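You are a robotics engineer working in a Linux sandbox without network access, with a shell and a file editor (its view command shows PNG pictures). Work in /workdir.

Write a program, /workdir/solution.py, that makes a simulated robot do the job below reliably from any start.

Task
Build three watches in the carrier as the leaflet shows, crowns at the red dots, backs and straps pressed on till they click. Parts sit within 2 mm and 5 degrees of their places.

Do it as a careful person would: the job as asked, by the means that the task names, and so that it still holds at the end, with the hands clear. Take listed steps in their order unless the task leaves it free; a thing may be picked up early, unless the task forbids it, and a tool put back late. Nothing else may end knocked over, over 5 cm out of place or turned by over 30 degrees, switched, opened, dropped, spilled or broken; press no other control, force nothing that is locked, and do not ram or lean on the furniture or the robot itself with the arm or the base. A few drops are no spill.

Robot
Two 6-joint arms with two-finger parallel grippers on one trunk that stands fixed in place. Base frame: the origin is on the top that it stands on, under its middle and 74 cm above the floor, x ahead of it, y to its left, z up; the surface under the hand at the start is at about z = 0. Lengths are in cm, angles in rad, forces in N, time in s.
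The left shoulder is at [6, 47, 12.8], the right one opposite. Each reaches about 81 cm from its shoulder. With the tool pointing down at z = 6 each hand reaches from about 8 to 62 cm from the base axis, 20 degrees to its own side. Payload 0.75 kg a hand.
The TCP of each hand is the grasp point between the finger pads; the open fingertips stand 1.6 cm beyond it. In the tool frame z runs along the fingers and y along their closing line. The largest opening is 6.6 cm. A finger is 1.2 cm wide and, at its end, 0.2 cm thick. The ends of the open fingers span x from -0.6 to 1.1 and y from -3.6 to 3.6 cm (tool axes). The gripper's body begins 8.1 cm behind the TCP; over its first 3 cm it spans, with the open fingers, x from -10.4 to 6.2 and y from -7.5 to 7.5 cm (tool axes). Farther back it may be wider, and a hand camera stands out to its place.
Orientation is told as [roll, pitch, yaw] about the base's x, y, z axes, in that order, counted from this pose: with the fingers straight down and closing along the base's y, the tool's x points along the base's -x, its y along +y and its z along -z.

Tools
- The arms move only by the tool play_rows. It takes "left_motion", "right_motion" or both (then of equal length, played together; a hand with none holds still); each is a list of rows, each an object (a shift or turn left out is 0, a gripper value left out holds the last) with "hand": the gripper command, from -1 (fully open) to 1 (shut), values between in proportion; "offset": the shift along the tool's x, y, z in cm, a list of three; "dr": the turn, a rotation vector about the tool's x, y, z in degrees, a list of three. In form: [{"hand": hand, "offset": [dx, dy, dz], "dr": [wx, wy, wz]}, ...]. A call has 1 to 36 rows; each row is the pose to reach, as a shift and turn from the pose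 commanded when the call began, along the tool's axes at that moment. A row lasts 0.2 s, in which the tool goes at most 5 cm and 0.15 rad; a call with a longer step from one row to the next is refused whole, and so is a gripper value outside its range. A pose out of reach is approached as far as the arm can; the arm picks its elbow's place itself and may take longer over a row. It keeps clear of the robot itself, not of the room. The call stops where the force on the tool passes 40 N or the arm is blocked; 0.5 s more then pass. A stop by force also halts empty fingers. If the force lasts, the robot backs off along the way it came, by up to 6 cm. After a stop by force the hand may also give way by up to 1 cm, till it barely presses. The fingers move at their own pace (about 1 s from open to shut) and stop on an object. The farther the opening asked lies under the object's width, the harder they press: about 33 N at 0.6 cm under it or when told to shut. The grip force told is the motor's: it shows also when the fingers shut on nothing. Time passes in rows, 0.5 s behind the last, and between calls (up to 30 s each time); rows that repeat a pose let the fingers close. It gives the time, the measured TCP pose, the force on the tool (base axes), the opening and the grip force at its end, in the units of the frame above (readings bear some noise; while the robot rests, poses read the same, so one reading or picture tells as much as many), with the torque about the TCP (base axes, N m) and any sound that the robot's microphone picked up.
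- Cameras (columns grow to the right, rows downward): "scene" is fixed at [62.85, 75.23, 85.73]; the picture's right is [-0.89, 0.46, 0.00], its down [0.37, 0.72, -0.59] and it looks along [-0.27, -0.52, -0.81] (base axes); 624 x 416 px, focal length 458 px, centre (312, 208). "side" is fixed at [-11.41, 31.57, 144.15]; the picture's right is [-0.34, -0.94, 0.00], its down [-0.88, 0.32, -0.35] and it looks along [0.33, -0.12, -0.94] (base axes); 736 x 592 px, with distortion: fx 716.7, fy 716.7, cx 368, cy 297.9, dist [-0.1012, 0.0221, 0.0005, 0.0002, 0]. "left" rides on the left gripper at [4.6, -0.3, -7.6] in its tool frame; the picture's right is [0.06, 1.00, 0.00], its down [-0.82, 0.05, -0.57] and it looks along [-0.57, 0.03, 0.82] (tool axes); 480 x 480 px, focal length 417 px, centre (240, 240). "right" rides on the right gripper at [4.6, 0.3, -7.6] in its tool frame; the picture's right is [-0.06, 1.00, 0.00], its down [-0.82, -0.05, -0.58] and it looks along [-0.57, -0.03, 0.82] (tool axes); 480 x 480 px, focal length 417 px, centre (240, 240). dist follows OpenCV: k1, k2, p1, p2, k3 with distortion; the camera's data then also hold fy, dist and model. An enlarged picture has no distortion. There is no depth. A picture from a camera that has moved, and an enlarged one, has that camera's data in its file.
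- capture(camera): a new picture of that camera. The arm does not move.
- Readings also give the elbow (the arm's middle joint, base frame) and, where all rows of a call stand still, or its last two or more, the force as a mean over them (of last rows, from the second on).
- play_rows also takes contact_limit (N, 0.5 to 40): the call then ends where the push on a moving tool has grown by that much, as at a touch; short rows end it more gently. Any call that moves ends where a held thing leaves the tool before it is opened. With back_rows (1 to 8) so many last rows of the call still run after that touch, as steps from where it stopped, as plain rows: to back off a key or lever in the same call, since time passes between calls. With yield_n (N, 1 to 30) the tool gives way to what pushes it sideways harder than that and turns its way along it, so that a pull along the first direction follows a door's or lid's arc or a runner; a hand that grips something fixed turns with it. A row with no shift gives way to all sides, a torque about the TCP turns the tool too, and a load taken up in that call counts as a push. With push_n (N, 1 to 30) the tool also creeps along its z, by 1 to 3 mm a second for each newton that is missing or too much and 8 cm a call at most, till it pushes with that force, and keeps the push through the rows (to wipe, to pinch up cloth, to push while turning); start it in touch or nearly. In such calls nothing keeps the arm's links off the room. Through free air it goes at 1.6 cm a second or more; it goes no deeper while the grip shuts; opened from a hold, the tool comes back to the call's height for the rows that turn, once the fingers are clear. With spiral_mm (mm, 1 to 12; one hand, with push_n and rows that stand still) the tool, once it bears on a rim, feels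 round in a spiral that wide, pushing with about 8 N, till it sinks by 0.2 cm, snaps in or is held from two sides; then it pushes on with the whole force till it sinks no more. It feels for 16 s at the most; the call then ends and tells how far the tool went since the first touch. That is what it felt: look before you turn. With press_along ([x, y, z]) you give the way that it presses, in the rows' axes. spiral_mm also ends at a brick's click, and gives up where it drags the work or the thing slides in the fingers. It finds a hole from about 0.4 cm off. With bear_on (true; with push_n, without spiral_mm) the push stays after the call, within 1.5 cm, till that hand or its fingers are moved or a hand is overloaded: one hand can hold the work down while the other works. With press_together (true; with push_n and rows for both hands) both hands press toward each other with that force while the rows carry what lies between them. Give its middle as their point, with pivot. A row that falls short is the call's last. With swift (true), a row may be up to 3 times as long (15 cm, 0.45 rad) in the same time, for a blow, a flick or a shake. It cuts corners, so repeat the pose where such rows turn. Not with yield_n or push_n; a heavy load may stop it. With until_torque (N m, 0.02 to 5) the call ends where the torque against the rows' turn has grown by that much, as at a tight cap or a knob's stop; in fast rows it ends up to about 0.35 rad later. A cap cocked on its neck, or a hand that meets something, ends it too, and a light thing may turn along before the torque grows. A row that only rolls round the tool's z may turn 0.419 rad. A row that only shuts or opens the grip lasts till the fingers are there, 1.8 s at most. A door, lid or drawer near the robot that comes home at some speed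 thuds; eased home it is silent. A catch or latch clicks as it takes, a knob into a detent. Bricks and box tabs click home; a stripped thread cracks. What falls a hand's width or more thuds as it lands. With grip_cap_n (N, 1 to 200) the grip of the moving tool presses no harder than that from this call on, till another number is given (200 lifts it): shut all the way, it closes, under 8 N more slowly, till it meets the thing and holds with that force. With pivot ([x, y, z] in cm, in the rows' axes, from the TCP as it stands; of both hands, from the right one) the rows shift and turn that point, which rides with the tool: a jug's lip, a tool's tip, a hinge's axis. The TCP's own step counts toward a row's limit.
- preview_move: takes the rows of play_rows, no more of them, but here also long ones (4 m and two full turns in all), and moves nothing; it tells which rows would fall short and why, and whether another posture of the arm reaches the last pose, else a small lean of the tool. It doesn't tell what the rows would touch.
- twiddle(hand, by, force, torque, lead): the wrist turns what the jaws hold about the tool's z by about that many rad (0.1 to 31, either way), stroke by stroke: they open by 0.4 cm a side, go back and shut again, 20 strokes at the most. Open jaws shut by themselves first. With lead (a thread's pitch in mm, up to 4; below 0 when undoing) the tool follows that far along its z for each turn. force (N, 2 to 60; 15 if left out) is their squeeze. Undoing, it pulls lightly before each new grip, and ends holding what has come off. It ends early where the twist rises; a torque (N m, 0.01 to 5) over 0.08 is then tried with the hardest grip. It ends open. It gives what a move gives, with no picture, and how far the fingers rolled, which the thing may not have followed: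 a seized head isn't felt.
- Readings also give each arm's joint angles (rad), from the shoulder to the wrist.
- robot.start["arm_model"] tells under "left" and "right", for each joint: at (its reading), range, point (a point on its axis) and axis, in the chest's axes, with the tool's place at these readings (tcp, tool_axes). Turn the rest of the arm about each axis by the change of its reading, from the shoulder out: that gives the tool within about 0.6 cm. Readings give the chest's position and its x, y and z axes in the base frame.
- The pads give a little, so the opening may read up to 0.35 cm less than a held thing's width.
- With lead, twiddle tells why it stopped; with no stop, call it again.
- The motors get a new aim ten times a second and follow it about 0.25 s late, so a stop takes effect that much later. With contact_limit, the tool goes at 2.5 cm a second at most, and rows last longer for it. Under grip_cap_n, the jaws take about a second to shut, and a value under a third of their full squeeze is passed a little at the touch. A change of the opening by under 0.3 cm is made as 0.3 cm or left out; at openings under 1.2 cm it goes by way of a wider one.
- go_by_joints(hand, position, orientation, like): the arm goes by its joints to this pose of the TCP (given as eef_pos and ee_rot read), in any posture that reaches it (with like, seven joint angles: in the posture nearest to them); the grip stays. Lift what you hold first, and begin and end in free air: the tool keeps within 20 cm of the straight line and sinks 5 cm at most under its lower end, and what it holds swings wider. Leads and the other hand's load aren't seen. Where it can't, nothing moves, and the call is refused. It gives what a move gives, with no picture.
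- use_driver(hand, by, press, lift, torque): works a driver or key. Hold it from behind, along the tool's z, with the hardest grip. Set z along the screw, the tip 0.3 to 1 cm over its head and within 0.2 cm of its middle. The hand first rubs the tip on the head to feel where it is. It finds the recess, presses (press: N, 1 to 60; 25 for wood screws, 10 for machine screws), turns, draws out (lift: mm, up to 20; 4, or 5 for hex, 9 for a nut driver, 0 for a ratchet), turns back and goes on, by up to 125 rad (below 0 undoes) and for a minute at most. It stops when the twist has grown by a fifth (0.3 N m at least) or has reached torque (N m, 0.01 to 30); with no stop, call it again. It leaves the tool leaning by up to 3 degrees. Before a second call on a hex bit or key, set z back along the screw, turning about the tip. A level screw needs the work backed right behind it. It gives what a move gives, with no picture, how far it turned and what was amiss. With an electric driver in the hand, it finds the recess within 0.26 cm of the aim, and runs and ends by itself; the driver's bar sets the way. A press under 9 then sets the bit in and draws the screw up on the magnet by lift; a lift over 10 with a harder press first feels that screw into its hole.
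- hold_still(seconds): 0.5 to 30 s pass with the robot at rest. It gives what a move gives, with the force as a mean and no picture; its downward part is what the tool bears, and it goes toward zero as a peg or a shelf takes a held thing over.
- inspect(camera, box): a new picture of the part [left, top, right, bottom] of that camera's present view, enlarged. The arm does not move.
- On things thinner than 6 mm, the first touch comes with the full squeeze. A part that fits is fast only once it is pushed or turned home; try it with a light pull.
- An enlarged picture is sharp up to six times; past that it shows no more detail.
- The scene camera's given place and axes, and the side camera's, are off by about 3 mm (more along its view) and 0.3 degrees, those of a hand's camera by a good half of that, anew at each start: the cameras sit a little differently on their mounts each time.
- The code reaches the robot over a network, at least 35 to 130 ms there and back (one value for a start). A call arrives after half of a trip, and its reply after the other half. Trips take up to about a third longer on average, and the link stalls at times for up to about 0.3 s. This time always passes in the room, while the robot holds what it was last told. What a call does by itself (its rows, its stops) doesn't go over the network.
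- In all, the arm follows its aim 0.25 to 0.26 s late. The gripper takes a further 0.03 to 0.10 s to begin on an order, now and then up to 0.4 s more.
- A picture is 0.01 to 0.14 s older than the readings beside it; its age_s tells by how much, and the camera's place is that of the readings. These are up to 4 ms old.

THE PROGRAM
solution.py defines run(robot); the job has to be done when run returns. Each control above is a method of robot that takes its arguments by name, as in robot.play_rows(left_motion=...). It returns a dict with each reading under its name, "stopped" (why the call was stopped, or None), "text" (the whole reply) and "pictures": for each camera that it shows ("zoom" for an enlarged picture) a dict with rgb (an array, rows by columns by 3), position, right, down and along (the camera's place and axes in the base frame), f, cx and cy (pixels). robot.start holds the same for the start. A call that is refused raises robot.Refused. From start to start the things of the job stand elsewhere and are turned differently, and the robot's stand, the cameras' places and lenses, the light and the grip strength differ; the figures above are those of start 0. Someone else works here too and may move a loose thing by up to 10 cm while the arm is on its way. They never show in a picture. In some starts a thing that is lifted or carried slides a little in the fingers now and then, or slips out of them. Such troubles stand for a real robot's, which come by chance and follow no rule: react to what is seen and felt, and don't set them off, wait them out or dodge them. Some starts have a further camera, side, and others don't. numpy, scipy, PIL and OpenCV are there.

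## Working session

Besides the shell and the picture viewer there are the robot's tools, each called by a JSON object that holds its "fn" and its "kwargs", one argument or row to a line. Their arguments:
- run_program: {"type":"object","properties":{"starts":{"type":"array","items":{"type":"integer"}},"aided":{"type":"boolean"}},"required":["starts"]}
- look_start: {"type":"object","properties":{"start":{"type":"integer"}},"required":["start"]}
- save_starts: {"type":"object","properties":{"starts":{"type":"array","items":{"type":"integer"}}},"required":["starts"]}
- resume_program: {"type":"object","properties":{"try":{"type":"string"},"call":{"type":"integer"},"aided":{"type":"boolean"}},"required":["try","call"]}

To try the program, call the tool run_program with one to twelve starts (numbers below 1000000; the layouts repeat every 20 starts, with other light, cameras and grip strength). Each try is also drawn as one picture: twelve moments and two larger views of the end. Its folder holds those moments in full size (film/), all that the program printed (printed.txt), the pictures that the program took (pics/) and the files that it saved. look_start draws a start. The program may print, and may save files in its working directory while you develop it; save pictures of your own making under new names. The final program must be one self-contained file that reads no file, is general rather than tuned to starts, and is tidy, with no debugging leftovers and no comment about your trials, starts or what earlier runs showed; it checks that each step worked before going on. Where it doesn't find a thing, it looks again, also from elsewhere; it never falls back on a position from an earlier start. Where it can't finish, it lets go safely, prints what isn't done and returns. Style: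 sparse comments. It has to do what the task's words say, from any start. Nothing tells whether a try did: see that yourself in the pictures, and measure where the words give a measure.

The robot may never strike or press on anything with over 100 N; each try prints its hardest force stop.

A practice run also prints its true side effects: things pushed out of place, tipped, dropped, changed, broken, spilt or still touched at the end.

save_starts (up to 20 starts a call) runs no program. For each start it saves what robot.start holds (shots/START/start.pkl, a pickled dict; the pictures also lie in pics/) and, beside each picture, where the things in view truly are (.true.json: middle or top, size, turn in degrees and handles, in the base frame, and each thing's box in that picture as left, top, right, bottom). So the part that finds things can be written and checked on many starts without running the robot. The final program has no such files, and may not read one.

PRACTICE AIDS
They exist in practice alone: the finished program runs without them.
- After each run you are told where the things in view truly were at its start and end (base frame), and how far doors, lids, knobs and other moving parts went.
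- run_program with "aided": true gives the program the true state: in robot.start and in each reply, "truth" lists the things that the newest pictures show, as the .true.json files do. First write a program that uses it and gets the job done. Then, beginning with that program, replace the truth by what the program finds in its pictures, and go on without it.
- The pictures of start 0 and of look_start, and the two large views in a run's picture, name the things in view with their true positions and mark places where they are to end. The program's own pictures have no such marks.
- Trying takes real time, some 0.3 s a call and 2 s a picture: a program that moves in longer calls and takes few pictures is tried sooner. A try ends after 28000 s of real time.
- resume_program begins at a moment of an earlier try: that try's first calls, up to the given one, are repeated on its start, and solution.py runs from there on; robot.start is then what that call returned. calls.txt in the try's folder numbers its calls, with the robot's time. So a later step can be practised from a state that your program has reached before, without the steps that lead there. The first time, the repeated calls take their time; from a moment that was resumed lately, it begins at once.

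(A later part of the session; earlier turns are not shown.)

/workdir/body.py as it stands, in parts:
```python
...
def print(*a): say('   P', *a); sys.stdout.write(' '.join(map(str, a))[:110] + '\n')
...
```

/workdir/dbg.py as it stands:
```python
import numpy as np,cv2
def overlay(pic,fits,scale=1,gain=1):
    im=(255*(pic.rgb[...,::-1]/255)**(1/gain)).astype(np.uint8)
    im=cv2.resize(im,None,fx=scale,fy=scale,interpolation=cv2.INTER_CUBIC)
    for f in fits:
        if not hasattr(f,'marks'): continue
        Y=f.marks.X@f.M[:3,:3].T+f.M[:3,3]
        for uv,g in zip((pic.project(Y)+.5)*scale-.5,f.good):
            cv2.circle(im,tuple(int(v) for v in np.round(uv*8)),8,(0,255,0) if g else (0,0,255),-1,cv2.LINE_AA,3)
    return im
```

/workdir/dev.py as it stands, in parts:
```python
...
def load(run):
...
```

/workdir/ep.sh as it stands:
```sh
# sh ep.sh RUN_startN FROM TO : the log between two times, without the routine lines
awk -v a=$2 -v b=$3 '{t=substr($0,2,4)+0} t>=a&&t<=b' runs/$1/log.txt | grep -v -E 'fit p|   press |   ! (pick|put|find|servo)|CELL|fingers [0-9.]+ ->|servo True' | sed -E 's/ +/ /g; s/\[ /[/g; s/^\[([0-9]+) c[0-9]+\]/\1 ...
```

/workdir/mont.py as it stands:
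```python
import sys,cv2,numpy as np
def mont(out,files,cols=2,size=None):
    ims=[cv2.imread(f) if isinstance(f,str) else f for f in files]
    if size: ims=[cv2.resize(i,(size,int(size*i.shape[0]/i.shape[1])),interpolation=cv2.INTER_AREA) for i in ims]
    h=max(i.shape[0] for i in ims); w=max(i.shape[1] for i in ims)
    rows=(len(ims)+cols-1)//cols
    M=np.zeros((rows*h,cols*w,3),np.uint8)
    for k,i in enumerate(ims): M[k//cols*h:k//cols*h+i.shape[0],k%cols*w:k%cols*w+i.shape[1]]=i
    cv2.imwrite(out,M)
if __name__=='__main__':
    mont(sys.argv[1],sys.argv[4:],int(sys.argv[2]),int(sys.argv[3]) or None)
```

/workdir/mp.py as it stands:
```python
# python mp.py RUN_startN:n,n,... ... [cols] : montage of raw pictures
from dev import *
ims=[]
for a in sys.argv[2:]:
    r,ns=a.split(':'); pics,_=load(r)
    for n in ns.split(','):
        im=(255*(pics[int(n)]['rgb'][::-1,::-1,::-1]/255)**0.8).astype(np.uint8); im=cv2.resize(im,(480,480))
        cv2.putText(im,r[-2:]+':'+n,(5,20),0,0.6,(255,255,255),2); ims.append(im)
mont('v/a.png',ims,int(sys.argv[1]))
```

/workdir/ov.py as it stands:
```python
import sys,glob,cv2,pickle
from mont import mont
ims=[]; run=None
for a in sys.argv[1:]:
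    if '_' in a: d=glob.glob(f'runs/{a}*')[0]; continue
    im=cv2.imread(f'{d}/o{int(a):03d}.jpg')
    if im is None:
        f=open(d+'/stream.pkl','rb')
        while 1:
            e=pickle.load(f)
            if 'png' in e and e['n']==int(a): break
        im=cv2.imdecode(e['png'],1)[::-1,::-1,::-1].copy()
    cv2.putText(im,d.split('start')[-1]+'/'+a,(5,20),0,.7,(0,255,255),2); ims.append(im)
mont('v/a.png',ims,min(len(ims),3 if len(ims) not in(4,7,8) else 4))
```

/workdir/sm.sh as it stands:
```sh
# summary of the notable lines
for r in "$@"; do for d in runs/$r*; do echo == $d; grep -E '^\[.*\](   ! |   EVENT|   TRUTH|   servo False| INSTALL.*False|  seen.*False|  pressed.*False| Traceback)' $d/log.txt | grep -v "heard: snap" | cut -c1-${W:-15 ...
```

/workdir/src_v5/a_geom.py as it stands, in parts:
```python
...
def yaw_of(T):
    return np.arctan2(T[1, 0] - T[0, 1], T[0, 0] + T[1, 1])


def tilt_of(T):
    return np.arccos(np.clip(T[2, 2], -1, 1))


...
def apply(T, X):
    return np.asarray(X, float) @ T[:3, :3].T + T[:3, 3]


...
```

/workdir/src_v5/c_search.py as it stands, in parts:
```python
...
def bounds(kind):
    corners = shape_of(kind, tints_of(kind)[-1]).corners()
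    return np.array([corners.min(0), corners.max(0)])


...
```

View /workdir/v/a.png

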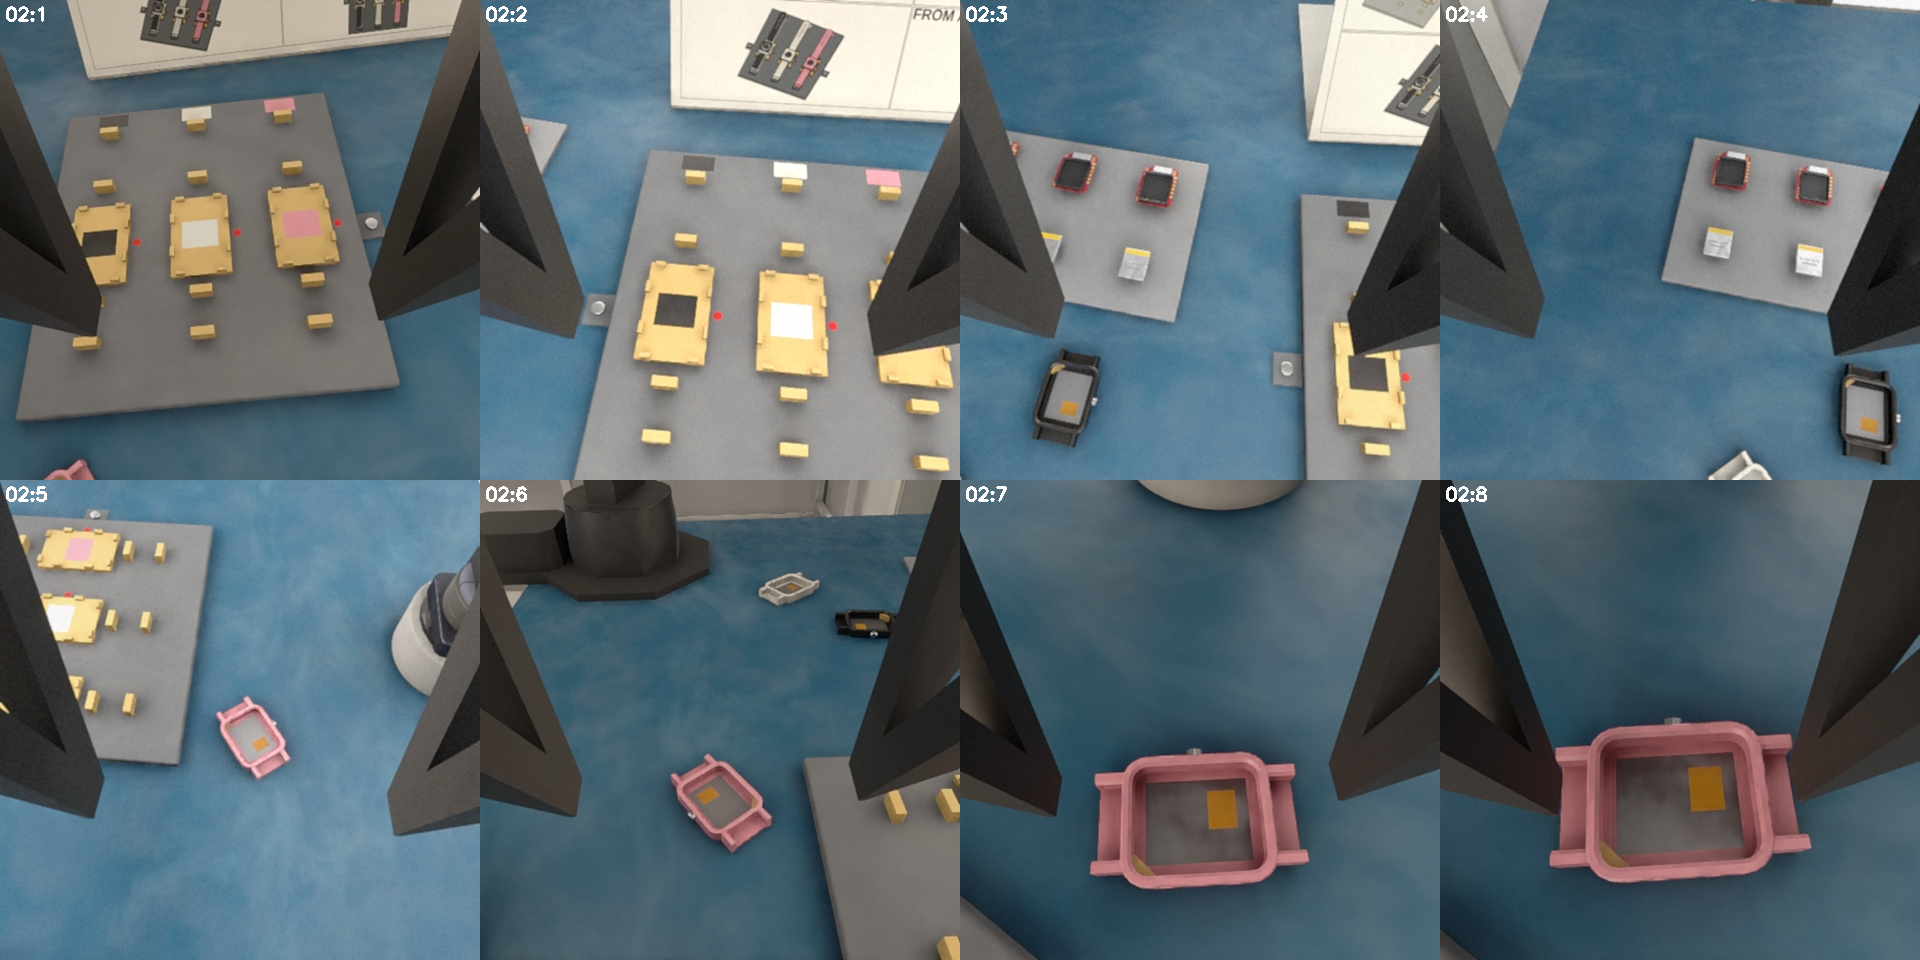

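```bash
cd /workdir && cat > t20.py <<'E'
from dev import *
run,n=sys.argv[1],int(sys.argv[2])
pics,L=load(run)
for e in L:
    if e['name']=='pair' and e['n']==n:
        m=bounds(e['kind']).mean(0)
        print(e['kind'],'%.2f'%e['share'],'start',np.round(apply(e['start'],m),2),'%.0f t%.0f'%(deg(yaw_of(e['start'])),deg(tilt_of(e['start']))),'->',np.round(apply(e['T'],m),2),'%.0f t%.0f'%(deg(yaw_of(e['T'])),deg(tilt_of(e['T']))))
E
python t20.py 050_start102 41; sed -n 50,56p runs/050_start102/log.txt | cut -c1-200;  python mp.py 4 050_start102:25,26,27,28,29,30,31,32,39,40,41
```

```text
case 0.76 start [25.64 38.29  0.85] 123 t3 -> [25.44 38.46  1.07] 122 t5
case 0.77 start [25.23 38.68  0.61] 124 t4 -> [25.44 38.46  1.07] 122 t5
case 0.75 start [26.04 38.52  1.07] 125 t2 -> [25.44 38.53  1.41] 124 t5
case 0.77 start [26.03 38.54  1.06] 125 t0 -> [25.44 38.54  1.43] 124 t6
case under 0.96 start [25.7  38.23  0.6 ] -57 t4 -> [25.65 38.23  0.75] -56 t8
case under 0.97 start [25.35 38.53  0.75] 124 t2 -> [25.43 38.56  0.73] 125 t7
[ 130 c68]     fit p24 case share 0.92 n 168 err 0.52 moved [ 0.06 -0.   -0.08] [ 0.2 -2.2  0.2]
[ 130 c68]  seen p24 case [-0.01 -0.05 -0.08] [ 0.2 -1.8  0.2] True
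[ 130 c68]     fit p24 case share 0.92 n 169 err 0.61 moved [-0.02  0.01 -0.  ] [ 0.  -0.  -0.1]
[ 130 c68]  put seat
[ 130 c68] INSTALL case of the black watch True real 158 MB 166
[ 190 c86]     fit p33 carrier share 0.81 n 93 err 0.65 moved [-1.14 -0.25 -0.78] [2.1 2.2 0.2]
[ 190 c86]   strays p33 case  [38 20] 0.61 [33.57  8.11  1.13 85.62] t12; 0.37 [ 36.4    7.94   1.54 -96.65] t9
```

View /workdir/v/a.png

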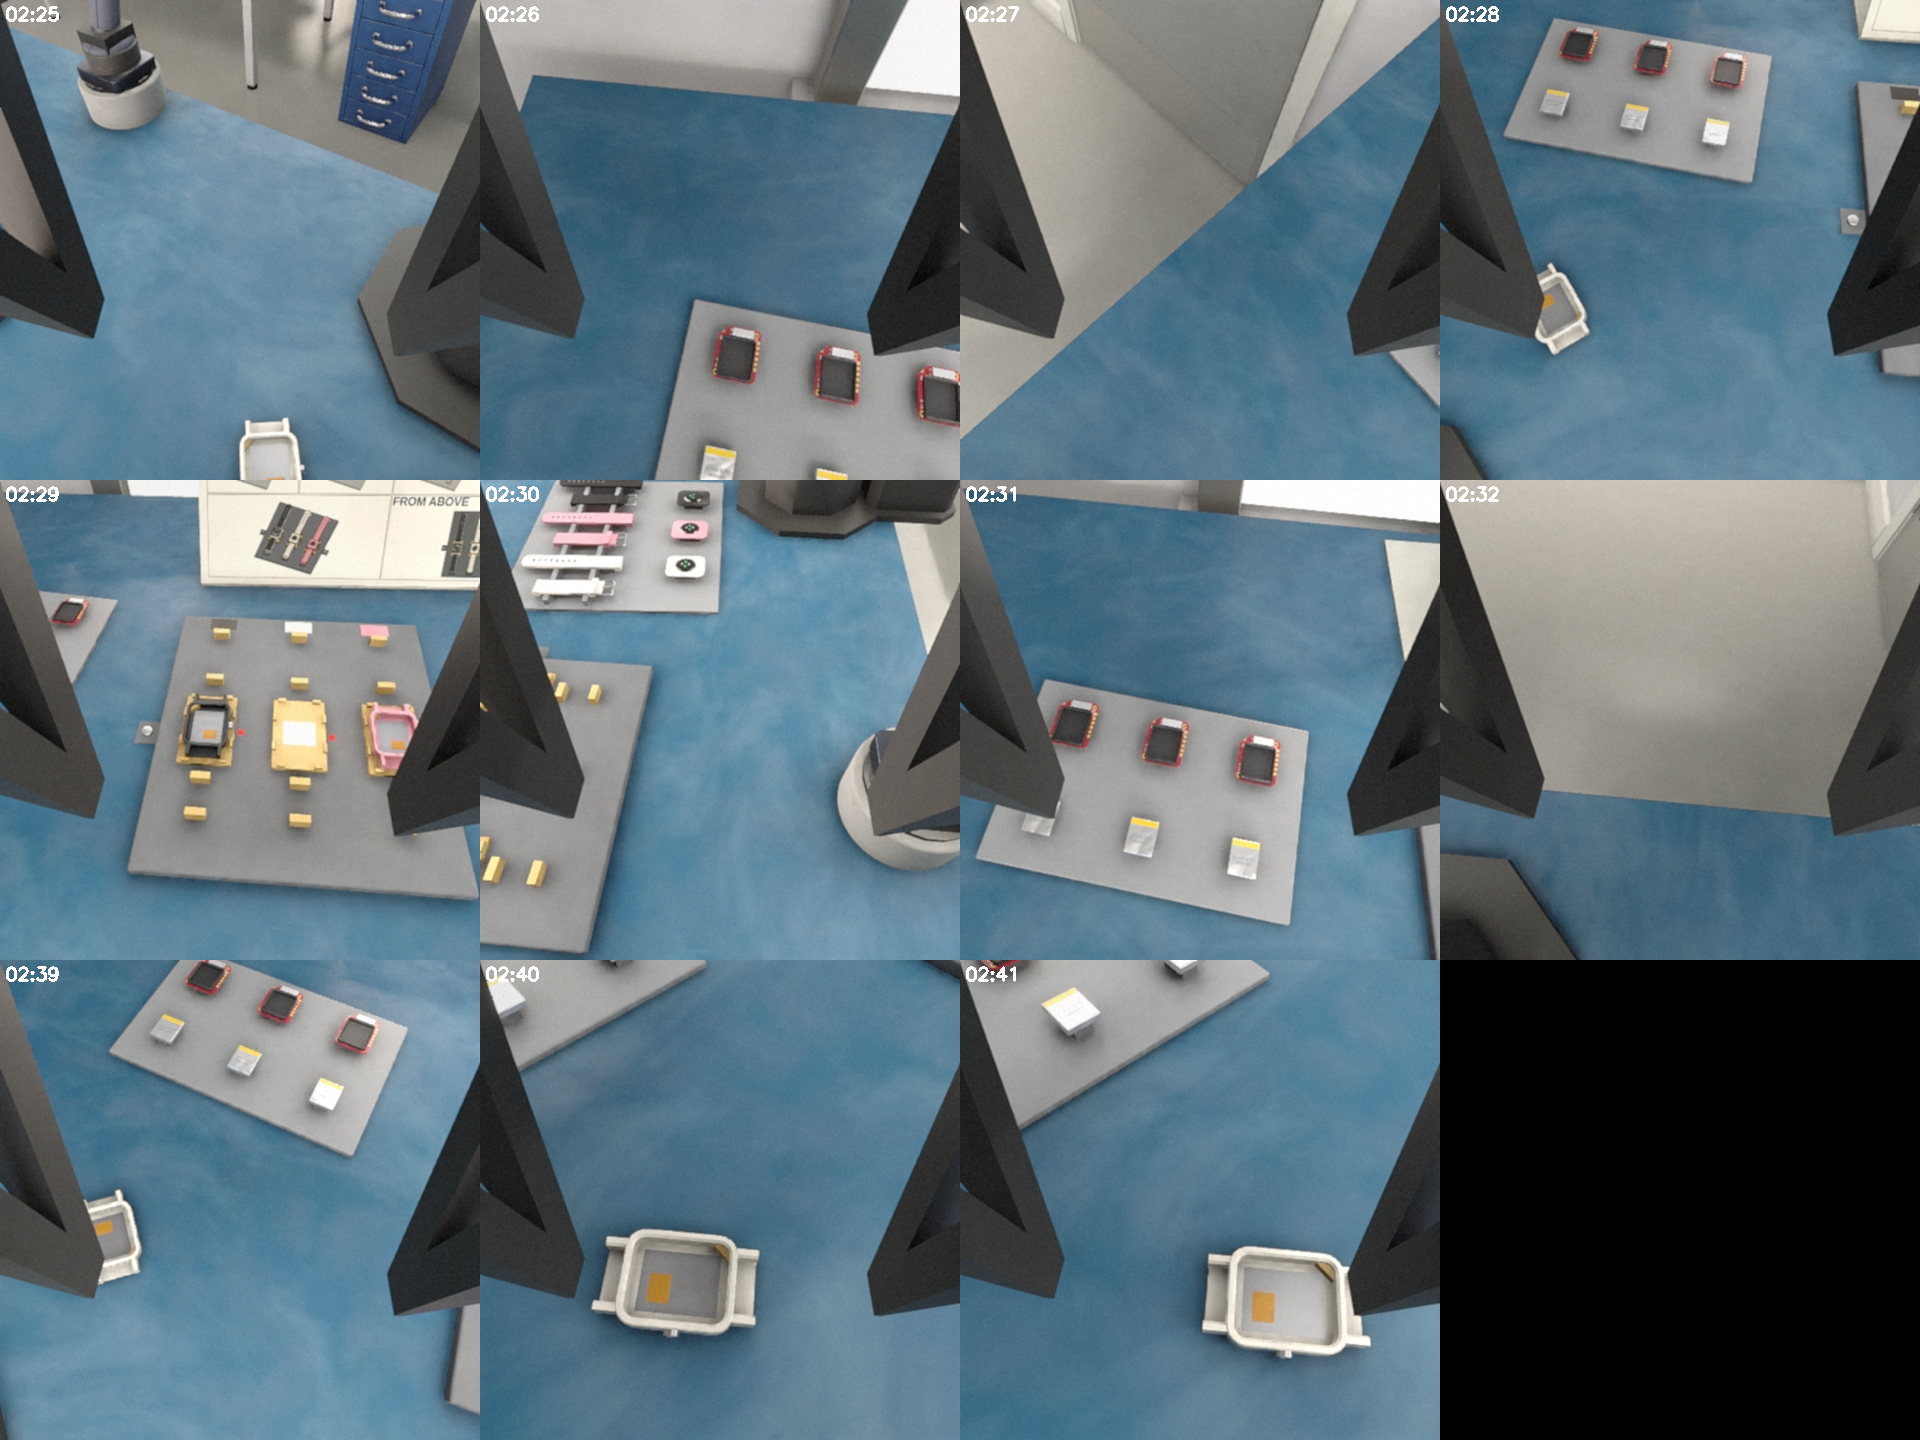

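```bash
cd /workdir && for s in 104; do W=130 N=70 sh sm.sh 050_start$s; done
```

```text
== runs/050_start104
[ 190 c103]   ! put the left arm was stopped: stopped in row 18 (left hand): the held thing left the tool; the commanded pose is n
[ 194 c111]   TRUTH case black [35.0, 7.8, 1.9] y-90.0 t0; white [30.0, 13.8, 1.2] y23.0 t14; pink [35.0, -8.1, 1.9] y-90.0 t0 tra
[ 436 c269]  seen p88 board [-0.02  0.26  0.1 ] [-0.6 -0.9  0.2] False
[ 618 c429]   ! put the left arm was stopped: stopped in row 11 (left hand): the held thing left the tool; the commanded pose is n
[ 623 c437]   TRUTH cell silver [34.6, 8.0, 2.0] y-91.0 t0; silver [37.0, 13.8, 0.3] y-85.0 t5; silver [34.7, -7.9, 2.0] y-90.0 t0
[ 659 c471]   ! pick the fingers missed the cell of the white watch
[ 661 c476]   TRUTH cell silver [34.6, 8.0, 2.0] y-91.0 t0; silver [36.8, 13.7, 0.4] y-85.0 t6; silver [34.7, -7.9, 2.0] y-90.0 t0
[ 692 c504]   servo False p200 [ 0.06 -0.05  0.28] [ 0.2  0.1 -0.1] r 45
[ 746 c559]  seen p227 cell [ 0.05 -0.05  0.13] [ 0.1  0.  -0.1] False
[1117 c818]   ! put the left arm was stopped: stopped in row 7 (left hand): the held thing left the tool; the commanded pose is no
[1120 c825]   TRUTH buckle black [27.4, 5.7, 1.7] y-98.0 t7; white [43.9, -20.6, 1.4] y-99.0 t0; pink [28.1, -7.9, 2.2] y-90.0 t0 
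[1154 c844]   ! pick the left arm was stopped: stopped in row 5 (left hand): the held thing left the tool; the commanded pose is n
[1159 c853]   TRUTH buckle black [28.1, 5.2, 1.3] y-109.0 t1; white [43.9, -20.6, 1.4] y-99.0 t0; pink [28.1, -7.9, 2.2] y-90.0 t0
[1294 c943]  pressed buckle strap of the white watch False
[1328 c969]   servo False p352 [-0.01 -0.08 -0.08] [0.1 0.2 0.4] r 52
[1336 c977]  seen p355 buckle [-0.05 -0.23  0.12] [1.1 0.2 0.8] False
[1363 c1000]  seen p363 buckle [-0.27 -0.21  0.32] [ 2.5  0.1 -0.4] False
[1393 c1025]  seen p371 buckle [-0.24 -0.2   0.39] [ 2.8 -0.2  0.3] False
[1406 c1037]   servo False p376 [-0.05 -0.13 -0.31] [ 0.5 -0.  -0. ] r 52
[1689 c1227]   ! look_along the left arm cannot reach [40.  0.  8.]
[1689 c1227]   ! press the left arm cannot reach [40.  0.  8.]
[1689 c1227]   ! look_along the left arm cannot reach [40.  0.  8.]
[1795 c1284]  pressed holed strap of the pink watch False
[1835 c1313]  pressed holed strap of the pink watch False
[1865 c1336]  pressed holed strap of the pink watch False
[1892 c1355]   servo False p467 [0.06 0.19 0.28] [ 0.6  0.8 -0.1] r 47
[1937 c1381]   ! pick the fingers missed the holed strap of the pink watch
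[1938 c1386]   TRUTH holed black [43.3, 8.1, 2.1] y-89.0 t0; white [43.3, -0.1, 2.1] y-91.0 t0; pink [28.7, -4.0, 2.4] y-90.0 t7 t
[1976 c1405]   ! pick the fingers missed the holed strap of the pink watch
[1978 c1410]   TRUTH holed black [43.3, 8.1, 2.1] y-89.0 t0; white [43.3, -0.1, 2.1] y-91.0 t0; pink [28.5, -2.1, 2.4] y-81.0 t7 t
[2074 c1474]  pressed holed strap of the pink watch False
[2120 c1508]  pressed holed strap of the pink watch False
[2148 c1529]  pressed holed strap of the pink watch False
[2223 c1574]   ! pick the fingers missed the holed strap of the pink watch
[2225 c1579]   TRUTH holed black [43.3, 8.1, 2.1] y-89.0 t0; white [43.3, -0.1, 2.1] y-91.0 t0; pink [28.8, -2.0, 2.4] y-83.0 t7 t
[2257 c1600]   servo False p543 [0.02 0.11 0.32] [0.6 0.1 0.4] r 50
[2303 c1633]  pressed holed strap of the pink watch False
[2376 c1687]  pressed holed strap of the pink watch False
[2376 c1687] INSTALL holed strap of the pink watch False real 2633 MB 192
[2382 c1688]   ! look_along the left arm cannot reach [40.  0.  8.]
[2475 c1746]  pressed holed strap of the pink watch False
[2523 c1782]  pressed holed strap of the pink watch False
[2554 c1806]  pressed holed strap of the pink watch False
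[2620 c1845]   ! pick the fingers missed the holed strap of the pink watch
[2622 c1850]   TRUTH holed black [43.3, 8.1, 2.1] y-89.0 t0; white [43.3, -0.1, 2.1] y-90.0 t0; pink [28.7, -2.1, 2.4] y-86.0 t7 t
[2654 c1870]   servo False p618 [-0.06  0.21  0.35] [0.5 0.  0.7] r 50
[2701 c1903]  pressed holed strap of the pink watch False
[2747 c1936]  pressed holed strap of the pink watch False
[2777 c1958]  pressed holed strap of the pink watch False
[2843 c1997]   ! pick the fingers missed the holed strap of the pink watch
[2845 c2002]   TRUTH holed black [43.3, 8.1, 2.1] y-89.0 t0; white [43.3, -0.2, 2.1] y-91.0 t0; pink [28.8, -3.9, 2.5] y-89.0 t7 t
[2932 c2060]  pressed holed strap of the pink watch False
[2975 c2092]  pressed holed strap of the pink watch False
[3005 c2115]  pressed holed strap of the pink watch False
[3005 c2115] INSTALL holed strap of the pink watch False real 3279 MB 196
[3012 c2116]   ! look_along the left arm cannot reach [40.  0.  8.]
```

```bash
cd /workdir && awk '{t=substr($0,2,4)+0} t>=1660&&t<=1900' runs/050_start104/log.txt | grep -v "fit p" | cut -c1-150; grep -n "heard" runs/050_start104/log.txt | cut -c1-100
```

```text
[1661 c1212]  seen p428 holed [ 0.03 -0.08  0.19] [-1.  -0.1 -0.1] True
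[1661 c1212]  put seat
[1670 c1218]   servo True p431 [-0.01  0.01  0.02] [ 0.2 -0.3 -0.1] r 55
[1673 c1220]    press [8.4, 11.5, 14.2] [ 35.28  -0.31   3.16 -94.57]
[1674 c1221]    press [8.5, 11.3, 17.0] [ 35.29  -0.32   3.14 -94.54]
[1676 c1222]    press [-5.0, -7.3, 13.4] [ 35.24  -0.35   3.14 -94.47]
[1678 c1223]    press [9.4, 12.7, 23.6] [ 35.21  -0.34   3.11 -94.47]
[1679 c1224]    EVENT  ['heard: snap']
[1679 c1224]    press [-0.2, -1.9, 23.0] [ 35.19  -0.31   3.06 -94.4 ]
[1681 c1225]    press [3.4, 4.8, -0.6] [ 35.13  -0.4    3.2  -94.32]
[1689 c1227]   ! look_along the left arm cannot reach [40.  0.  8.]
[1689 c1227]   ! press the left arm cannot reach [40.  0.  8.]
[1689 c1227]    P the left arm cannot reach [40.  0.  8.]
[1689 c1227] INSTALL holed strap of the white watch True real 1869 MB 181
[1689 c1227]   ! look_along the left arm cannot reach [40.  0.  8.]
[1689 c1227]    P the left arm cannot reach [40.  0.  8.]
[1695 c1229]  ALONG p432 holed black [ 0.    0.03 -0.01] [ 0.  -0.2 -0. ] case [-0.03 -0.02 -0.  ] [-0.  -0.   0.6] True
[1708 c1232]  ALONG p433 holed pink [-0.05  0.8   0.  ] [-0.1  0.3  0.7] case [ 0.04 -0.07  0.  ] [ 0.  -0.  -1.1] True
[1711 c1234]  ALONG p434 buckle white [ 0.03  0.01 -0.08] [ 1.9  0.4 -1.1] case [ 0.03 -0.06  0.  ] [-0.  -0.  -0.5] True
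[1723 c1237]  ALONG p435 buckle black [-0.02  0.05 -0.04] [ 1.7  0.1 -0.5] case [-0.03 -0.02 -0.  ] [-0.  -0.   0.6] True
[1735 c1240]  ALONG p436 buckle pink [ 0.02 -0.05 -0.09] [2.3 0.5 1.6] case [ 0.02 -0.01  0.  ] [ 0.  -0.  -1.3] True
[1743 c1243]    fingers 3.20 -> 3.33 0.0 [39.61 -8.72  5.41 -5.73]
[1745 c1245]   servo True p438 [ 0.07  0.12 -0.13] [-0.4  0.1  0.6] r 51
[1747 c1247]   servo True p439 [-0.08 -0.06 -0.14] [-0.  -0.   0.4] r 51
[1749 c1248]    fingers 0.00 -> 2.13 8.2 [38.92 -8.18  2.18 -4.98]
[1750 c1249]  picked holed strap of the pink watch right heading 90 lean 0 opening 2.13 7.8 [-0.07  0.   -0.26] [0. 0. 0.]
[1757 c1255]   servo True p441 [-0.01 -0.06 -0.1 ] [-0.3  0.1 -0.1] r 51
[1760 c1259]   servo True p443 [-0.01  0.01  0.06] [-0.4  0.5  0.2] r 51
[1762 c1260]    fingers 2.93 -> 2.94 0.0 [39.06 -8.15  2.48 -5.42]
[1765 c1263]  seen p444 holed [ 0.   -0.05  0.06] [-0.2 -0.3  0.6] True
[1765 c1263]  put seat
[1774 c1269]   servo True p447 [-0.02 -0.02  0.01] [ 0.  -0.1 -0.1] r 49
[1777 c1271]    press [-1.9, -0.4, 7.5] [ 35.18  -8.17   3.01 -96.42]
[1779 c1272]    press [0.1, -1.2, 10.4] [ 35.17  -8.17   3.   -96.43]
[1780 c1273]    press [3.7, 3.2, 16.4] [ 35.16  -8.18   2.99 -96.45]
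[1782 c1274]    press [2.3, 1.1, 19.3] [ 35.15  -8.19   2.99 -96.33]
[1783 c1275]    press [5.9, 6.4, 30.1] [ 35.14  -8.18   2.98 -96.32]
[1785 c1276]    press [3.9, 3.8, 27.0] [ 35.13  -8.18   2.98 -96.21]
[1786 c1277]    press [10.3, 8.3, 34.1] [ 35.13  -8.19   2.98 -96.21]
[1787 c1278]    EVENT stopped in row 4 (right hand): the force on the tool passed its limit at 40 N (the reading []
[1787 c1278]    press [1.1, 0.9, 2.1] [ 35.15  -8.2    3.01 -96.24]
[1795 c1284]  ALONG p448 holed pink [ 0.    0.1  -0.09] [-0.5  0.6  0.9] case [ 0.07 -0.06  0.  ] [ 0. -0. -1.] True
[1795 c1284]  pressed holed strap of the pink watch False
[1801 c1289]   servo True p450 [-0.08 -0.01 -0.08] [-0.2  0.1  0.3] r 48
[1807 c1291]    press [-4.0, -4.9, 7.2] [ 34.48  -8.39   3.2  -95.87]
[1809 c1292]    press [-0.2, 0.0, -0.2] [ 34.53  -8.27   3.22 -95.9 ]
[1812 c1295]  seen p451 case [-0.03 -0.02 -0.03] [-0.3  0.2 -0.2] True
[1812 c1295]  nudged case of the pink watch proud inf
[1818 c1301]   servo True p454 [-0.04 -0.05 -0.03] [0.1 0.3 0.3] r 49
[1821 c1303]    press [-4.2, -4.7, 7.5] [ 35.18  -8.13   3.11 -95.23]
[1823 c1304]    press [1.0, -0.5, 13.6] [ 35.18  -8.13   3.09 -95.23]
[1824 c1305]    press [4.3, 4.5, 22.2] [ 35.18  -8.12   3.09 -95.23]
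[1826 c1306]    press [4.7, 5.3, 24.5] [ 35.16  -8.12   3.09 -95.23]
[1827 c1307]    press [-0.8, -1.1, 25.9] [ 35.14  -8.13   3.08 -95.01]
[1829 c1308]    press [7.8, 7.1, 33.4] [ 35.13  -8.13   3.07 -95.01]
[1830 c1309]    press [8.0, 8.4, 38.0] [ 35.14  -8.13   3.06 -95.11]
[1832 c1310]    press [-4.4, -4.9, -2.3] [ 35.04  -8.18   3.15 -95.12]
[1835 c1313]  ALONG p455 holed pink [ 0.05  0.06 -0.08] [-0.2  0.8  0.7] case [-0.01 -0.06 -0.  ] [ 0.  0. -0.] True
[1835 c1313]  pressed holed strap of the pink watch False
[1844 c1321]   servo True p458 [-0.07  0.01  0.03] [ 0.2  0.1 -0.1] r 49
[1848 c1323]    press [1.4, 0.7, 8.7] [ 35.28  -8.14   3.13 -95.18]
[1849 c1324]    press [-4.3, -5.1, 10.2] [ 35.27  -8.14   3.13 -95.18]
[1851 c1325]    press [4.2, 3.3, 17.6] [ 35.28  -8.14   3.13 -95.16]
[1852 c1326]    press [4.5, 4.0, 20.3] [ 35.28  -8.14   3.11 -95.17]
[1854 c1327]    press [7.5, 7.4, 28.1] [ 35.28  -8.15   3.1  -95.06]
[1855 c1328]    press [1.2, -1.4, 26.2] [ 35.26  -8.16   3.1  -94.94]
[1856 c1329]    press [6.1, 4.1, 33.3] [ 35.26  -8.16   3.09 -94.84]
[1858 c1330]    EVENT stopped in row 4 (right hand): the force on the tool passed its limit at 40 N (the reading []
[1858 c1330]    press [1.1, 1.7, 4.2] [ 35.29  -8.17   3.13 -94.99]
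[1865 c1336]  ALONG p459 holed pink [ 0.02  0.1  -0.09] [-0.4  0.7  0.6] case [ 0.06 -0.07 -0.  ] [ 0.   0.  -0.1] True
[1865 c1336]  pressed holed strap of the pink watch False
[1875 c1339]    fingers 3.20 -> 3.29 0.0 [38.96 -8.59  5.29 -4.67]
[1877 c1341]   servo True p461 [ 0.01  0.03 -0.04] [0.1 0.  0.3] r 51
[1878 c1343]   servo True p462 [-0.07 -0.03  0.06] [0.  0.  0.3] r 51
[1880 c1344]    fingers 0.00 -> 2.13 9.6 [39.08 -8.13  2.38 -4.32]
[1882 c1345]  picked holed strap of the pink watch right heading 90 lean 0 opening 2.13 9.6 [-0.06  0.   -0.05] [-0.  -0.1  0. ]
[1887 c1349]   servo True p464 [-0.05 -0.08  0.02] [-0.1  0.   0. ] r 47
[1892 c1355]   servo False p467 [0.06 0.19 0.28] [ 0.6  0.8 -0.1] r 47
[1894 c1357]   servo True p468 [ 0.06  0.01 -0.02] [ 0.1 -0.  -0.3] r 47
[1896 c1359]   servo True p469 [-0.07  0.01  0.29] [ 0.5  1.1 -0. ] r 47
[1897 c1360]    fingers 2.93 -> 2.94 0.0 [24.62 -4.18  1.81 -5.91]
598:[ 821 c615]    EVENT  ['heard: snap']
667:[ 915 c679]    EVENT  ['heard: snap']
709:[ 982 c729]    EVENT  ['heard: snap']
757:[1049 c776]    EVENT  ['heard: snap']
895:[1220 c891]    EVENT  ['heard: snap']
1085:[1450 c1071]    EVENT  ['heard: snap']
1130:[1519 c1120]    EVENT  ['heard: snap']
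1212:[1620 c1184]    EVENT  ['heard: snap']
1256:[1679 c1224]    EVENT  ['heard: snap']
1766:[2291 c1624]    EVENT  ['heard: pop']
1793:[2326 c1651]    EVENT  ['heard: snap']
```

```bash
cd /workdir && W=150 sh ep.sh 050_start107 1000 2000 | grep -v -E "pair p|strays p" | head -90
```

```text
1006 seen p253 buckle [-0.04 -0.13 0.23] [0.9 -0.1 0.5] True
1006 put seat
1028 ALONG p256 buckle black [0.11 -0.09 0.03] [0.1 -0. -1.4] case [-0.05 -0.07 -0. ] [-0. -0. 0.1] True
1028 pressed buckle strap black False
1045 seen p259 case [-0.02 -0.02 -0.08] [-0.4 -0.4 -0.2] True
1045 nudged case black proud inf
1062 EVENT stopped in row 4 (left hand): the force on the tool passed its limit at 42 N (the readings []
1070 ALONG p262 buckle black [0.24 -0.03 0.04] [0.5 -0.1 -3.8] case [-0.07 -0.09 -0. ] [-0. -0. -0.1] True
1070 pressed buckle strap black False
1086 picked buckle strap black left heading 90 lean 0 opening 2.14 8.9 [0. -0. -0.24] [-0. 0. -0.]
1106 seen p271 buckle [0.07 -0.14 0.27] [0.7 -0.3 0.3] True
1106 put seat
1130 ALONG p274 buckle black [0.26 -0.13 0.04] [0.3 -0. -1.8] case [-0.04 -0.09 -0. ] [-0. -0. 0.1] True
1130 pressed buckle strap black False
1145 picked buckle strap black left heading 90 lean 0 opening 2.14 9.2 [-0.07 0. -0.17] [0. 0.1 -0. ]
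1157 seen p281 buckle [0.08 -0.26 0.28] [1.3 -0. 0.4] False
1157 put seat
1169 picked buckle strap black left heading 90 lean 0 opening 2.14 8.9 [-0. -0. -0.22] [-0. -0.2 0. ]
1192 seen p292 buckle [0.14 -0.31 0.26] [1.8 -0.5 -0.3] False
1192 put seat
1204 picked buckle strap black left heading 90 lean 0 opening 2.14 8.7 [-0.08 0. -0.13] [-0. -0. 0.]
1215 seen p299 buckle [0.08 -0.18 0.26] [1.2 0.1 -0.3] True
1215 put seat
1240 ALONG p302 buckle black [-0.11 -0.19 0.01] [0.6 -0.1 1.9] case [0.07 -0.06 -0. ] [-0. -0. 0.2] True
1240 pressed buckle strap black False
1256 picked buckle strap black left heading 90 lean 0 opening 2.14 9.0 [-0.08 0. -0.02] [-0. -0.1 0. ]
1270 seen p309 buckle [-0.24 -0.18 0.17] [0.5 0.7 0.1] False
1270 put seat
1283 picked buckle strap black left heading 90 lean 0 opening 2.14 9.6 [-0.04 -0. -0.22] [-0. 0.1 -0. ]
1299 seen p319 buckle [0.01 -0.2 0.31] [1.9 -0.6 -0.5] True
1299 put seat
1320 EVENT stopped in row 4 (left hand): the force on the tool passed its limit at 43 N (the readings []
1328 ALONG p322 buckle black [0.17 -0.35 0.03] [0.3 -0. -1.8] case [-0.07 -0.09 -0. ] [-0. -0. 0.] True
1328 pressed buckle strap black False
1345 picked buckle strap black left heading 90 lean 0 opening 2.14 8.5 [0.06 -0. -0.18] [0. -0.2 0. ]
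1360 seen p330 buckle [0.21 -0.16 0.23] [0.8 0.3 0.2] False
1360 put seat
1372 picked buckle strap black left heading 90 lean 0 opening 2.14 8.9 [0.05 0. -0.08] [0. -0.1 0. ]
1388 seen p339 buckle [0.13 -0.26 0.35] [2.3 -0.7 -0.1] False
1388 put seat
1400 picked buckle strap black left heading 90 lean 0 opening 2.14 8.8 [0.03 -0. -0.15] [-0. -0.2 0. ]
1413 seen p346 buckle [0.05 -0.32 0.28] [1.3 -0. 0.3] False
1413 put seat
1413 INSTALL buckle strap black False real 1646 MB 186
1423 FOUND buckle strap white [39.91 -9.82 1.12 -95.83] p347
1442 picked buckle strap white right heading 90 lean 0 opening 2.14 8.9 [0.03 -0. -0.02] [0. 0.3 -0. ]
1458 seen p355 buckle [4.08 -0.84 -0.81] [0. -0.3 0.1] away
1458 put [4. -3.3]
1478 picked buckle strap white left heading 90 lean 0 opening 2.14 9.1 [0.1 0. -0.15] [-0. 0.2 0. ]
1492 seen p362 buckle [-0.01 -0.03 0.2 ] [1.2 0.1 -0. ] True
1492 put seat
1512 EVENT ['heard: snap']
1518 ALONG p366 buckle white [-0. 0.01 -0.04] [0.8 0.2 -0.3] case [-0.03 0.02 0. ] [0. -0. -0.1] True
1518 pressed buckle strap white True
1518 INSTALL buckle strap white True real 1759 MB 186
1527 FOUND holed strap pink [29.57 -22.78 1.15 -95.84] p367
1541 picked holed strap pink right heading 90 lean 6 opening 2.14 9.4 [-0.15 -0. 0.09] [0. -0.1 -0. ]
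1555 seen p374 holed [-0.02 -0.11 0.26] [-1. -0.1 -0.1] True
1555 put seat
1573 EVENT ['heard: snap']
1588 ALONG p377 holed pink [0. 0.01 -0. ] [-0.1 -0.1 -0.3] case [0.04 0.02 -0. ] [0. -0. -0.1] True
1588 pressed holed strap pink True
1588 INSTALL holed strap pink True real 1828 MB 186
1601 FOUND holed strap white [30.43 -13.48 1.21 -95.94] p378
1615 picked holed strap white right heading 90 lean 0 opening 2.14 8.0 [0.04 0. -0.03] [0. -0.3 -0. ]
1629 seen p385 holed [4.12 -14.4 -0.59] [-1.8 -0.4 -0. ] away
1629 put [4. -12.]
1651 picked holed strap white left heading 90 lean 0 opening 2.14 8.8 [0.09 0. -0.04] [0. -0. 0.]
1662 seen p392 holed [0.03 0.12 0.24] [-1.2 0.2 0.1] True
1662 put seat
1686 EVENT stopped in row 4 (left hand): the force on the tool passed its limit at 41 N (the readings []
1694 ALONG p395 holed white [-0.05 0.26 -0.01] [-0. -0.1 -1. ] case [-0.06 -0.06 0. ] [0. -0. -0.2] True
1694 pressed holed strap white False
1709 picked holed strap white left heading 90 lean 0 opening 2.14 9.0 [-0.06 0. -0.04] [0. 0.1 0. ]
1727 seen p403 holed [0.01 -0.11 0.27] [-1.2 0.2 -0.1] True
1727 put seat
1747 EVENT ['heard: snap']
1752 ALONG p406 holed white [-0.01 0.04 -0.01] [-0.1 0.2 0.3] case [-0.03 0.03 0. ] [0. -0. -0.] True
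1752 pressed holed strap white True
1752 INSTALL holed strap white True real 2012 MB 186
1755 ALONG p407 holed white [-0. 0.04 -0.02] [-0.1 0.3 0.3] case [-0.03 0.03 0. ] [0. -0. -0.] True
1758 ALONG p408 holed pink [-0.02 0.03 -0. ] [-0.3 0.1 -0.6] case [0.06 0.05 -0. ] [0. -0. 0.2] True
1761 ALONG p409 buckle white [-0. 0. -0.03] [0.5 0.1 -0.2] case [-0.03 0.07 0. ] [0. -0. -0.1] True
1764 ALONG p410 buckle pink [-0.03 0.14 0.01] [-0.1 -0.1 -0.1] case [0.03 0.02 -0. ] [0. -0. -0.1] True
1779 picked buckle strap black left heading 90 lean 0 opening 2.14 8.8 [-0.02 -0. -0.16] [0. -0.2 0. ]
1790 seen p417 buckle [0.18 -0.22 0.26] [1. -0.1 -0.1] False
1790 put seat
1802 picked buckle strap black left heading 90 lean 0 opening 2.14 8.6 [-0.11 0. -0.17] [-0. -0.4 0. ]
1826 seen p427 buckle [0.21 -0.22 0.29] [1.9 -0.4 -0.2] False
1826 put seat
```

```bash
cd /workdir && awk '{t=substr($0,2,4)+0} t>=975&&t<=1130' runs/050_start107/log.txt | grep -v -E "fit p.*carrier" | cut -c1-130; python ov.py 050_start107 252 253 255 256 261 262
```

```text
[ 979 c670]     fit p245 buckle share 0.70 n 111 err 0.42 moved [ 0.02  0.01 -0.  ] [ 0. -0.  0.]
[ 981 c671]    fingers 3.20 -> 3.33 0.0 [18.53  5.66  4.16  0.6 ]
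[ 983 c673]     fit p246 buckle share 0.74 n 121 err 0.72 moved [-0.03 -0.08  0.  ] [-0.   0.   0.2]
[ 985 c675]     fit p247 buckle share 0.73 n 122 err 0.46 moved [ 0.03  0.01 -0.  ] [ 0.  -0.  -0.3]
[ 985 c675]   servo True p247 [-0.05 -0.05  0.08] [0.1 0.2 0.4] r 43
[ 986 c677]     fit p248 buckle share 0.69 n 109 err 0.58 moved [-0.02 -0.03 -0.  ] [ 0.  -0.   0.3]
[ 986 c677]   servo True p248 [ 0.18 -0.17  0.03] [-0.3 -0.4 -0.1] r 43
[ 988 c678]    fingers 0.00 -> 2.14 8.0 [18.53  5.53  1.27  0.93]
[ 990 c679]  picked buckle strap of the black watch left heading 90 lean 0 opening 2.14 8.2 [ 0.18 -0.    0.03] [-0.   0.4  0. ]
[ 993 c681]     fit p249 buckle share 0.91 n 63 err 0.10 moved [ 0.01 -0.   -0.02] [-0.1  0.   0. ]
[ 997 c685]     fit p250 buckle share 0.91 n 64 err 0.12 moved [-0.    0.   -0.04] [ 0.6 -0.   0. ]
[ 999 c687]     fit p251 buckle share 0.93 n 65 err 0.10 moved [-0.    0.    0.01] [ 0.2 -0.   0. ]
[ 999 c687]   servo True p251 [-0.04  0.02  0.05] [ 0.4 -0.6  0.4] r 32
[1001 c689]     fit p252 buckle share 0.80 n 59 err 0.50 moved [ 0.    0.01 -0.08] [ 0.8 -0.  -0.1]
[1001 c689]   servo True p252 [-0.05 -0.01  0.06] [-0.2 -1.2 -0.3] r 32
[1002 c690]    fingers 2.94 -> 2.94 0.2 [19.4  17.68  2.46 -0.24]
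[1006 c693]     fit p253 watch share 0.56 n 22 err 0.58 moved [0.04 0.01 0.  ] [0. 0. 0.]
[1006 c693]     fit p253 watch share 0.53 n 24 err 0.51 moved [ 0.04  0.   -0.  ] [0.3 0.2 0.1]
[1006 c693]     fit p253 buckle share 0.79 n 100 err 0.53 moved [-0.06  0.    0.11] [-0.3  0.1  0.8]
[1006 c693]  seen p253 buckle [-0.04 -0.13  0.23] [ 0.9 -0.1  0.5] True
[1006 c693]  put seat
[1013 c697]   servo True p255 [-0.07 -0.01  0.08] [-0.   0.   0.2] r 35
[1016 c699]    press [-0.2, 2.0, 8.1] [ 24.24  17.48   3.03 -89.88]
[1018 c700]    press [0.4, -2.2, 14.4] [ 24.24  17.47   3.01 -89.88]
[1020 c701]    press [-1.1, 2.0, 16.5] [ 24.2   17.47   3.   -89.76]
[1021 c702]    press [-1.3, 2.1, 22.1] [ 24.2   17.51   2.98 -89.59]
[1023 c703]    press [1.4, -2.6, 36.7] [ 24.21  17.52   2.99 -89.65]
[1024 c704]    press [-3.4, 3.4, -1.8] [ 24.18  17.53   3.06 -89.71]
[1028 c707]     fit p256 watch share 0.58 n 34 err 0.31 moved [ 0.02 -0.05 -0.  ] [-0.   0.   0.1]
[1028 c707]     fit p256 buckle share 0.87 n 121 err 0.60 moved [ 0.11 -0.09  0.03] [ 0.1 -0.  -1.4]
[1028 c707]  ALONG p256 buckle black [ 0.11 -0.09  0.03] [ 0.1 -0.  -1.4] case [-0.05 -0.07 -0.  ] [-0.  -0.   0.1] True
[1028 c707]  pressed buckle strap of the black watch False
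[1033 c711]   servo True p258 [-0.06  0.03 -0.07] [ 0.1 -0.1 -0.2] r 35
[1040 c713]    press [0.7, -3.9, 8.7] [ 24.84  17.33   3.1  -89.72]
[1041 c714]    press [-2.5, 1.9, -1.9] [ 24.83  17.53   3.11 -89.84]
[1045 c717]     fit p259 watch share 0.74 n 37 err 0.46 moved [ 0.03  0.06 -0.08] [-0.4 -0.4 -0.3]
[1045 c717]  seen p259 case [-0.02 -0.02 -0.08] [-0.4 -0.4 -0.2] True
[1045 c717]     fit p259 watch share 0.63 n 51 err 0.55 moved [-0.01 -0.02 -0.  ] [-0.  -0.   0.1]
[1045 c717]  nudged case of the black watch proud inf
[1051 c722]   servo True p261 [-0.07  0.04  0.03] [ 0.1  0.  -0.3] r 35
[1055 c724]    press [-2.2, 2.3, 10.5] [ 24.41  17.45   3.08 -90.44]
[1056 c725]    press [-0.6, 0.7, 14.0] [ 24.41  17.45   3.07 -90.55]
[1058 c726]    press [-0.2, 1.1, 18.0] [ 24.38  17.44   3.05 -90.44]
[1060 c727]    press [-0.5, 1.7, 22.7] [ 24.36  17.44   3.05 -90.46]
[1061 c728]    press [-0.6, -1.7, 26.3] [ 24.32  17.46   3.03 -90.27]
[1062 c729]    EVENT stopped in row 4 (left hand): the force on the tool passed its limit at 42 N (the readings []
[1062 c729]    press [0.8, -0.5, 6.2] [ 24.34  17.46   3.09 -90.38]
[1070 c735]     fit p262 watch share 0.63 n 30 err 0.39 moved [-0.01 -0.06 -0.  ] [-0.   0.   0.1]
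[1070 c735]     fit p262 buckle share 0.85 n 118 err 0.55 moved [ 0.24 -0.03  0.04] [ 0.5 -0.1 -3.8]
[1070 c735]  ALONG p262 buckle black [ 0.24 -0.03  0.04] [ 0.5 -0.1 -3.8] case [-0.07 -0.09 -0.  ] [-0.  -0.  -0.1] True
[1070 c735]  pressed buckle strap of the black watch False
[1076 c737]     fit p263 buckle share 0.70 n 82 err 0.70 moved [-0.11 -0.    0.01] [-0.3  0.   1.4]
[1078 c738]    fingers 3.20 -> 3.2 0.0 [19.2  17.61  5.09 -4.03]
[1080 c740]     fit p264 buckle share 0.67 n 83 err 0.63 moved [0.01 0.   0.01] [-0.1  0.  -0. ]
[1080 c740]   servo True p264 [0.01 0.04 0.  ] [-0.1 -0.2  0.2] r 32
[1082 c742]     fit p265 buckle share 0.63 n 80 err 0.63 moved [ 0.   -0.01  0.01] [-0.1  0.   0.1]
[1082 c742]   servo True p265 [ 0.01  0.07 -0.12] [ 0.3 -0.1 -0.2] r 32
[1084 c743]    fingers 0.00 -> 2.14 8.8 [19.3  17.73  1.85 -2.41]
[1086 c744]  picked buckle strap of the black watch left heading 90 lean 0 opening 2.14 8.9 [ 0.   -0.   -0.24] [-0.  0. -0.]
[1088 c746]     fit p266 buckle share 0.75 n 59 err 0.59 moved [0.   0.01 0.02] [0.3 0.  0.1]
[1088 c746]     fit p266 buckle share 0.83 n 67 err 0.22 moved [-0.02 -0.02  0.46] [5.3 0.1 0.3]
[1088 c746]     fit p266 buckle share 0.75 n 60 err 0.45 moved [-0.01  0.03  0.52] [8.6 0.5 0.2]
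[1088 c746]     fit p266 buckle share 0.85 n 66 err 0.14 moved [-0.01  0.04  0.21] [-0.3 -0.5  0.3]
[1088 c746]     fit p266 buckle share 0.56 n 39 err 0.73 moved [ 0.03 -0.01  0.04] [ 5.6 -0.6 -0.3]
[1088 c746]     fit p266 buckle share 0.86 n 61 err 0.18 moved [-0.01  0.   -0.22] [-9.2 -0.6  0.3]
[1088 c746]     fit p266 buckle share 0.14 n 13 err 0.77 moved [ 0.06  0.18 -0.03] [-1.3 -2.  -1.3]
[1088 c746]     fit p266 buckle share 0.42 n 34 err 0.70 moved [-0.    0.04  0.37] [-4.2 -0.2  0.2]
[1093 c750]     fit p267 buckle share 0.83 n 62 err 0.57 moved [-0.    0.    0.03] [0.3 0.  0. ]
[1098 c754]     fit p268 buckle share 0.80 n 60 err 0.52 moved [-0.    0.    0.03] [ 0.3 -0.   0. ]
[1099 c756]     fit p269 buckle share 0.77 n 58 err 0.45 moved [-0.   -0.    0.03] [ 0.4 -0.   0.1]
[1099 c756]   servo True p269 [-0.02 -0.05  0.1 ] [-0.4 -1.  -0.5] r 32
[1101 c758]     fit p270 buckle share 0.75 n 60 err 0.44 moved [-0.   -0.    0.05] [0.3 0.  0. ]
[1101 c758]   servo True p270 [-0.08 -0.12  0.12] [-0.4 -0.2  0. ] r 32
[1102 c759]    fingers 2.94 -> 2.94 0.1 [19.11 17.59  1.99 -0.24]
[1106 c762]     fit p271 watch share 0.44 n 21 err 0.49 moved [ 0.02  0.   -0.  ] [0.  0.  0.1]
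[1106 c762]     fit p271 watch share 0.49 n 22 err 0.43 moved [ 0.02  0.01 -0.01] [0.9 0.1 0.2]
[1106 c762]     fit p271 buckle share 0.78 n 107 err 0.56 moved [-0.05  0.02  0.15] [0.5 0.  0.3]
[1106 c762]  seen p271 buckle [ 0.07 -0.14  0.27] [ 0.7 -0.3  0.3] True
[1106 c762]  put seat
[1113 c766]   servo True p273 [-0.05 -0.03 -0.05] [ 0.1  0.  -0.2] r 35
[1117 c768]    press [0.8, -0.8, 10.8] [ 24.24  17.51   3.04 -90.29]
[1118 c769]    press [0.9, -1.4, 16.1] [ 24.24  17.5    3.02 -90.29]
[1120 c770]    press [1.3, -0.8, 18.0] [ 24.2   17.5    3.01 -90.18]
[1121 c771]    press [-0.9, 0.8, 21.4] [ 24.16  17.51   2.98 -90.01]
[1123 c772]    press [3.0, -4.1, 33.8] [ 24.15  17.52   2.98 -90.07]
[1124 c773]    press [3.5, -7.5, 36.1] [ 24.14  17.51   2.98 -90.18]
[1126 c774]    press [-1.2, 1.6, -1.6] [ 24.17  17.54   3.04 -90.13]
[1130 c777]     fit p274 watch share 0.56 n 37 err 0.40 moved [0.02 0.   0.  ] [-0.  -0.   0.1]
[1130 c777]     fit p274 buckle share 0.82 n 112 err 0.55 moved [ 0.26 -0.13  0.04] [ 0.3 -0.  -1.8]
[1130 c777]  ALONG p274 buckle black [ 0.26 -0.13  0.04] [ 0.3 -0.  -1.8] case [-0.04 -0.09 -0.  ] [-0.  -0.   0.1] True
[1130 c777]  pressed buckle strap of the black watch False
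```

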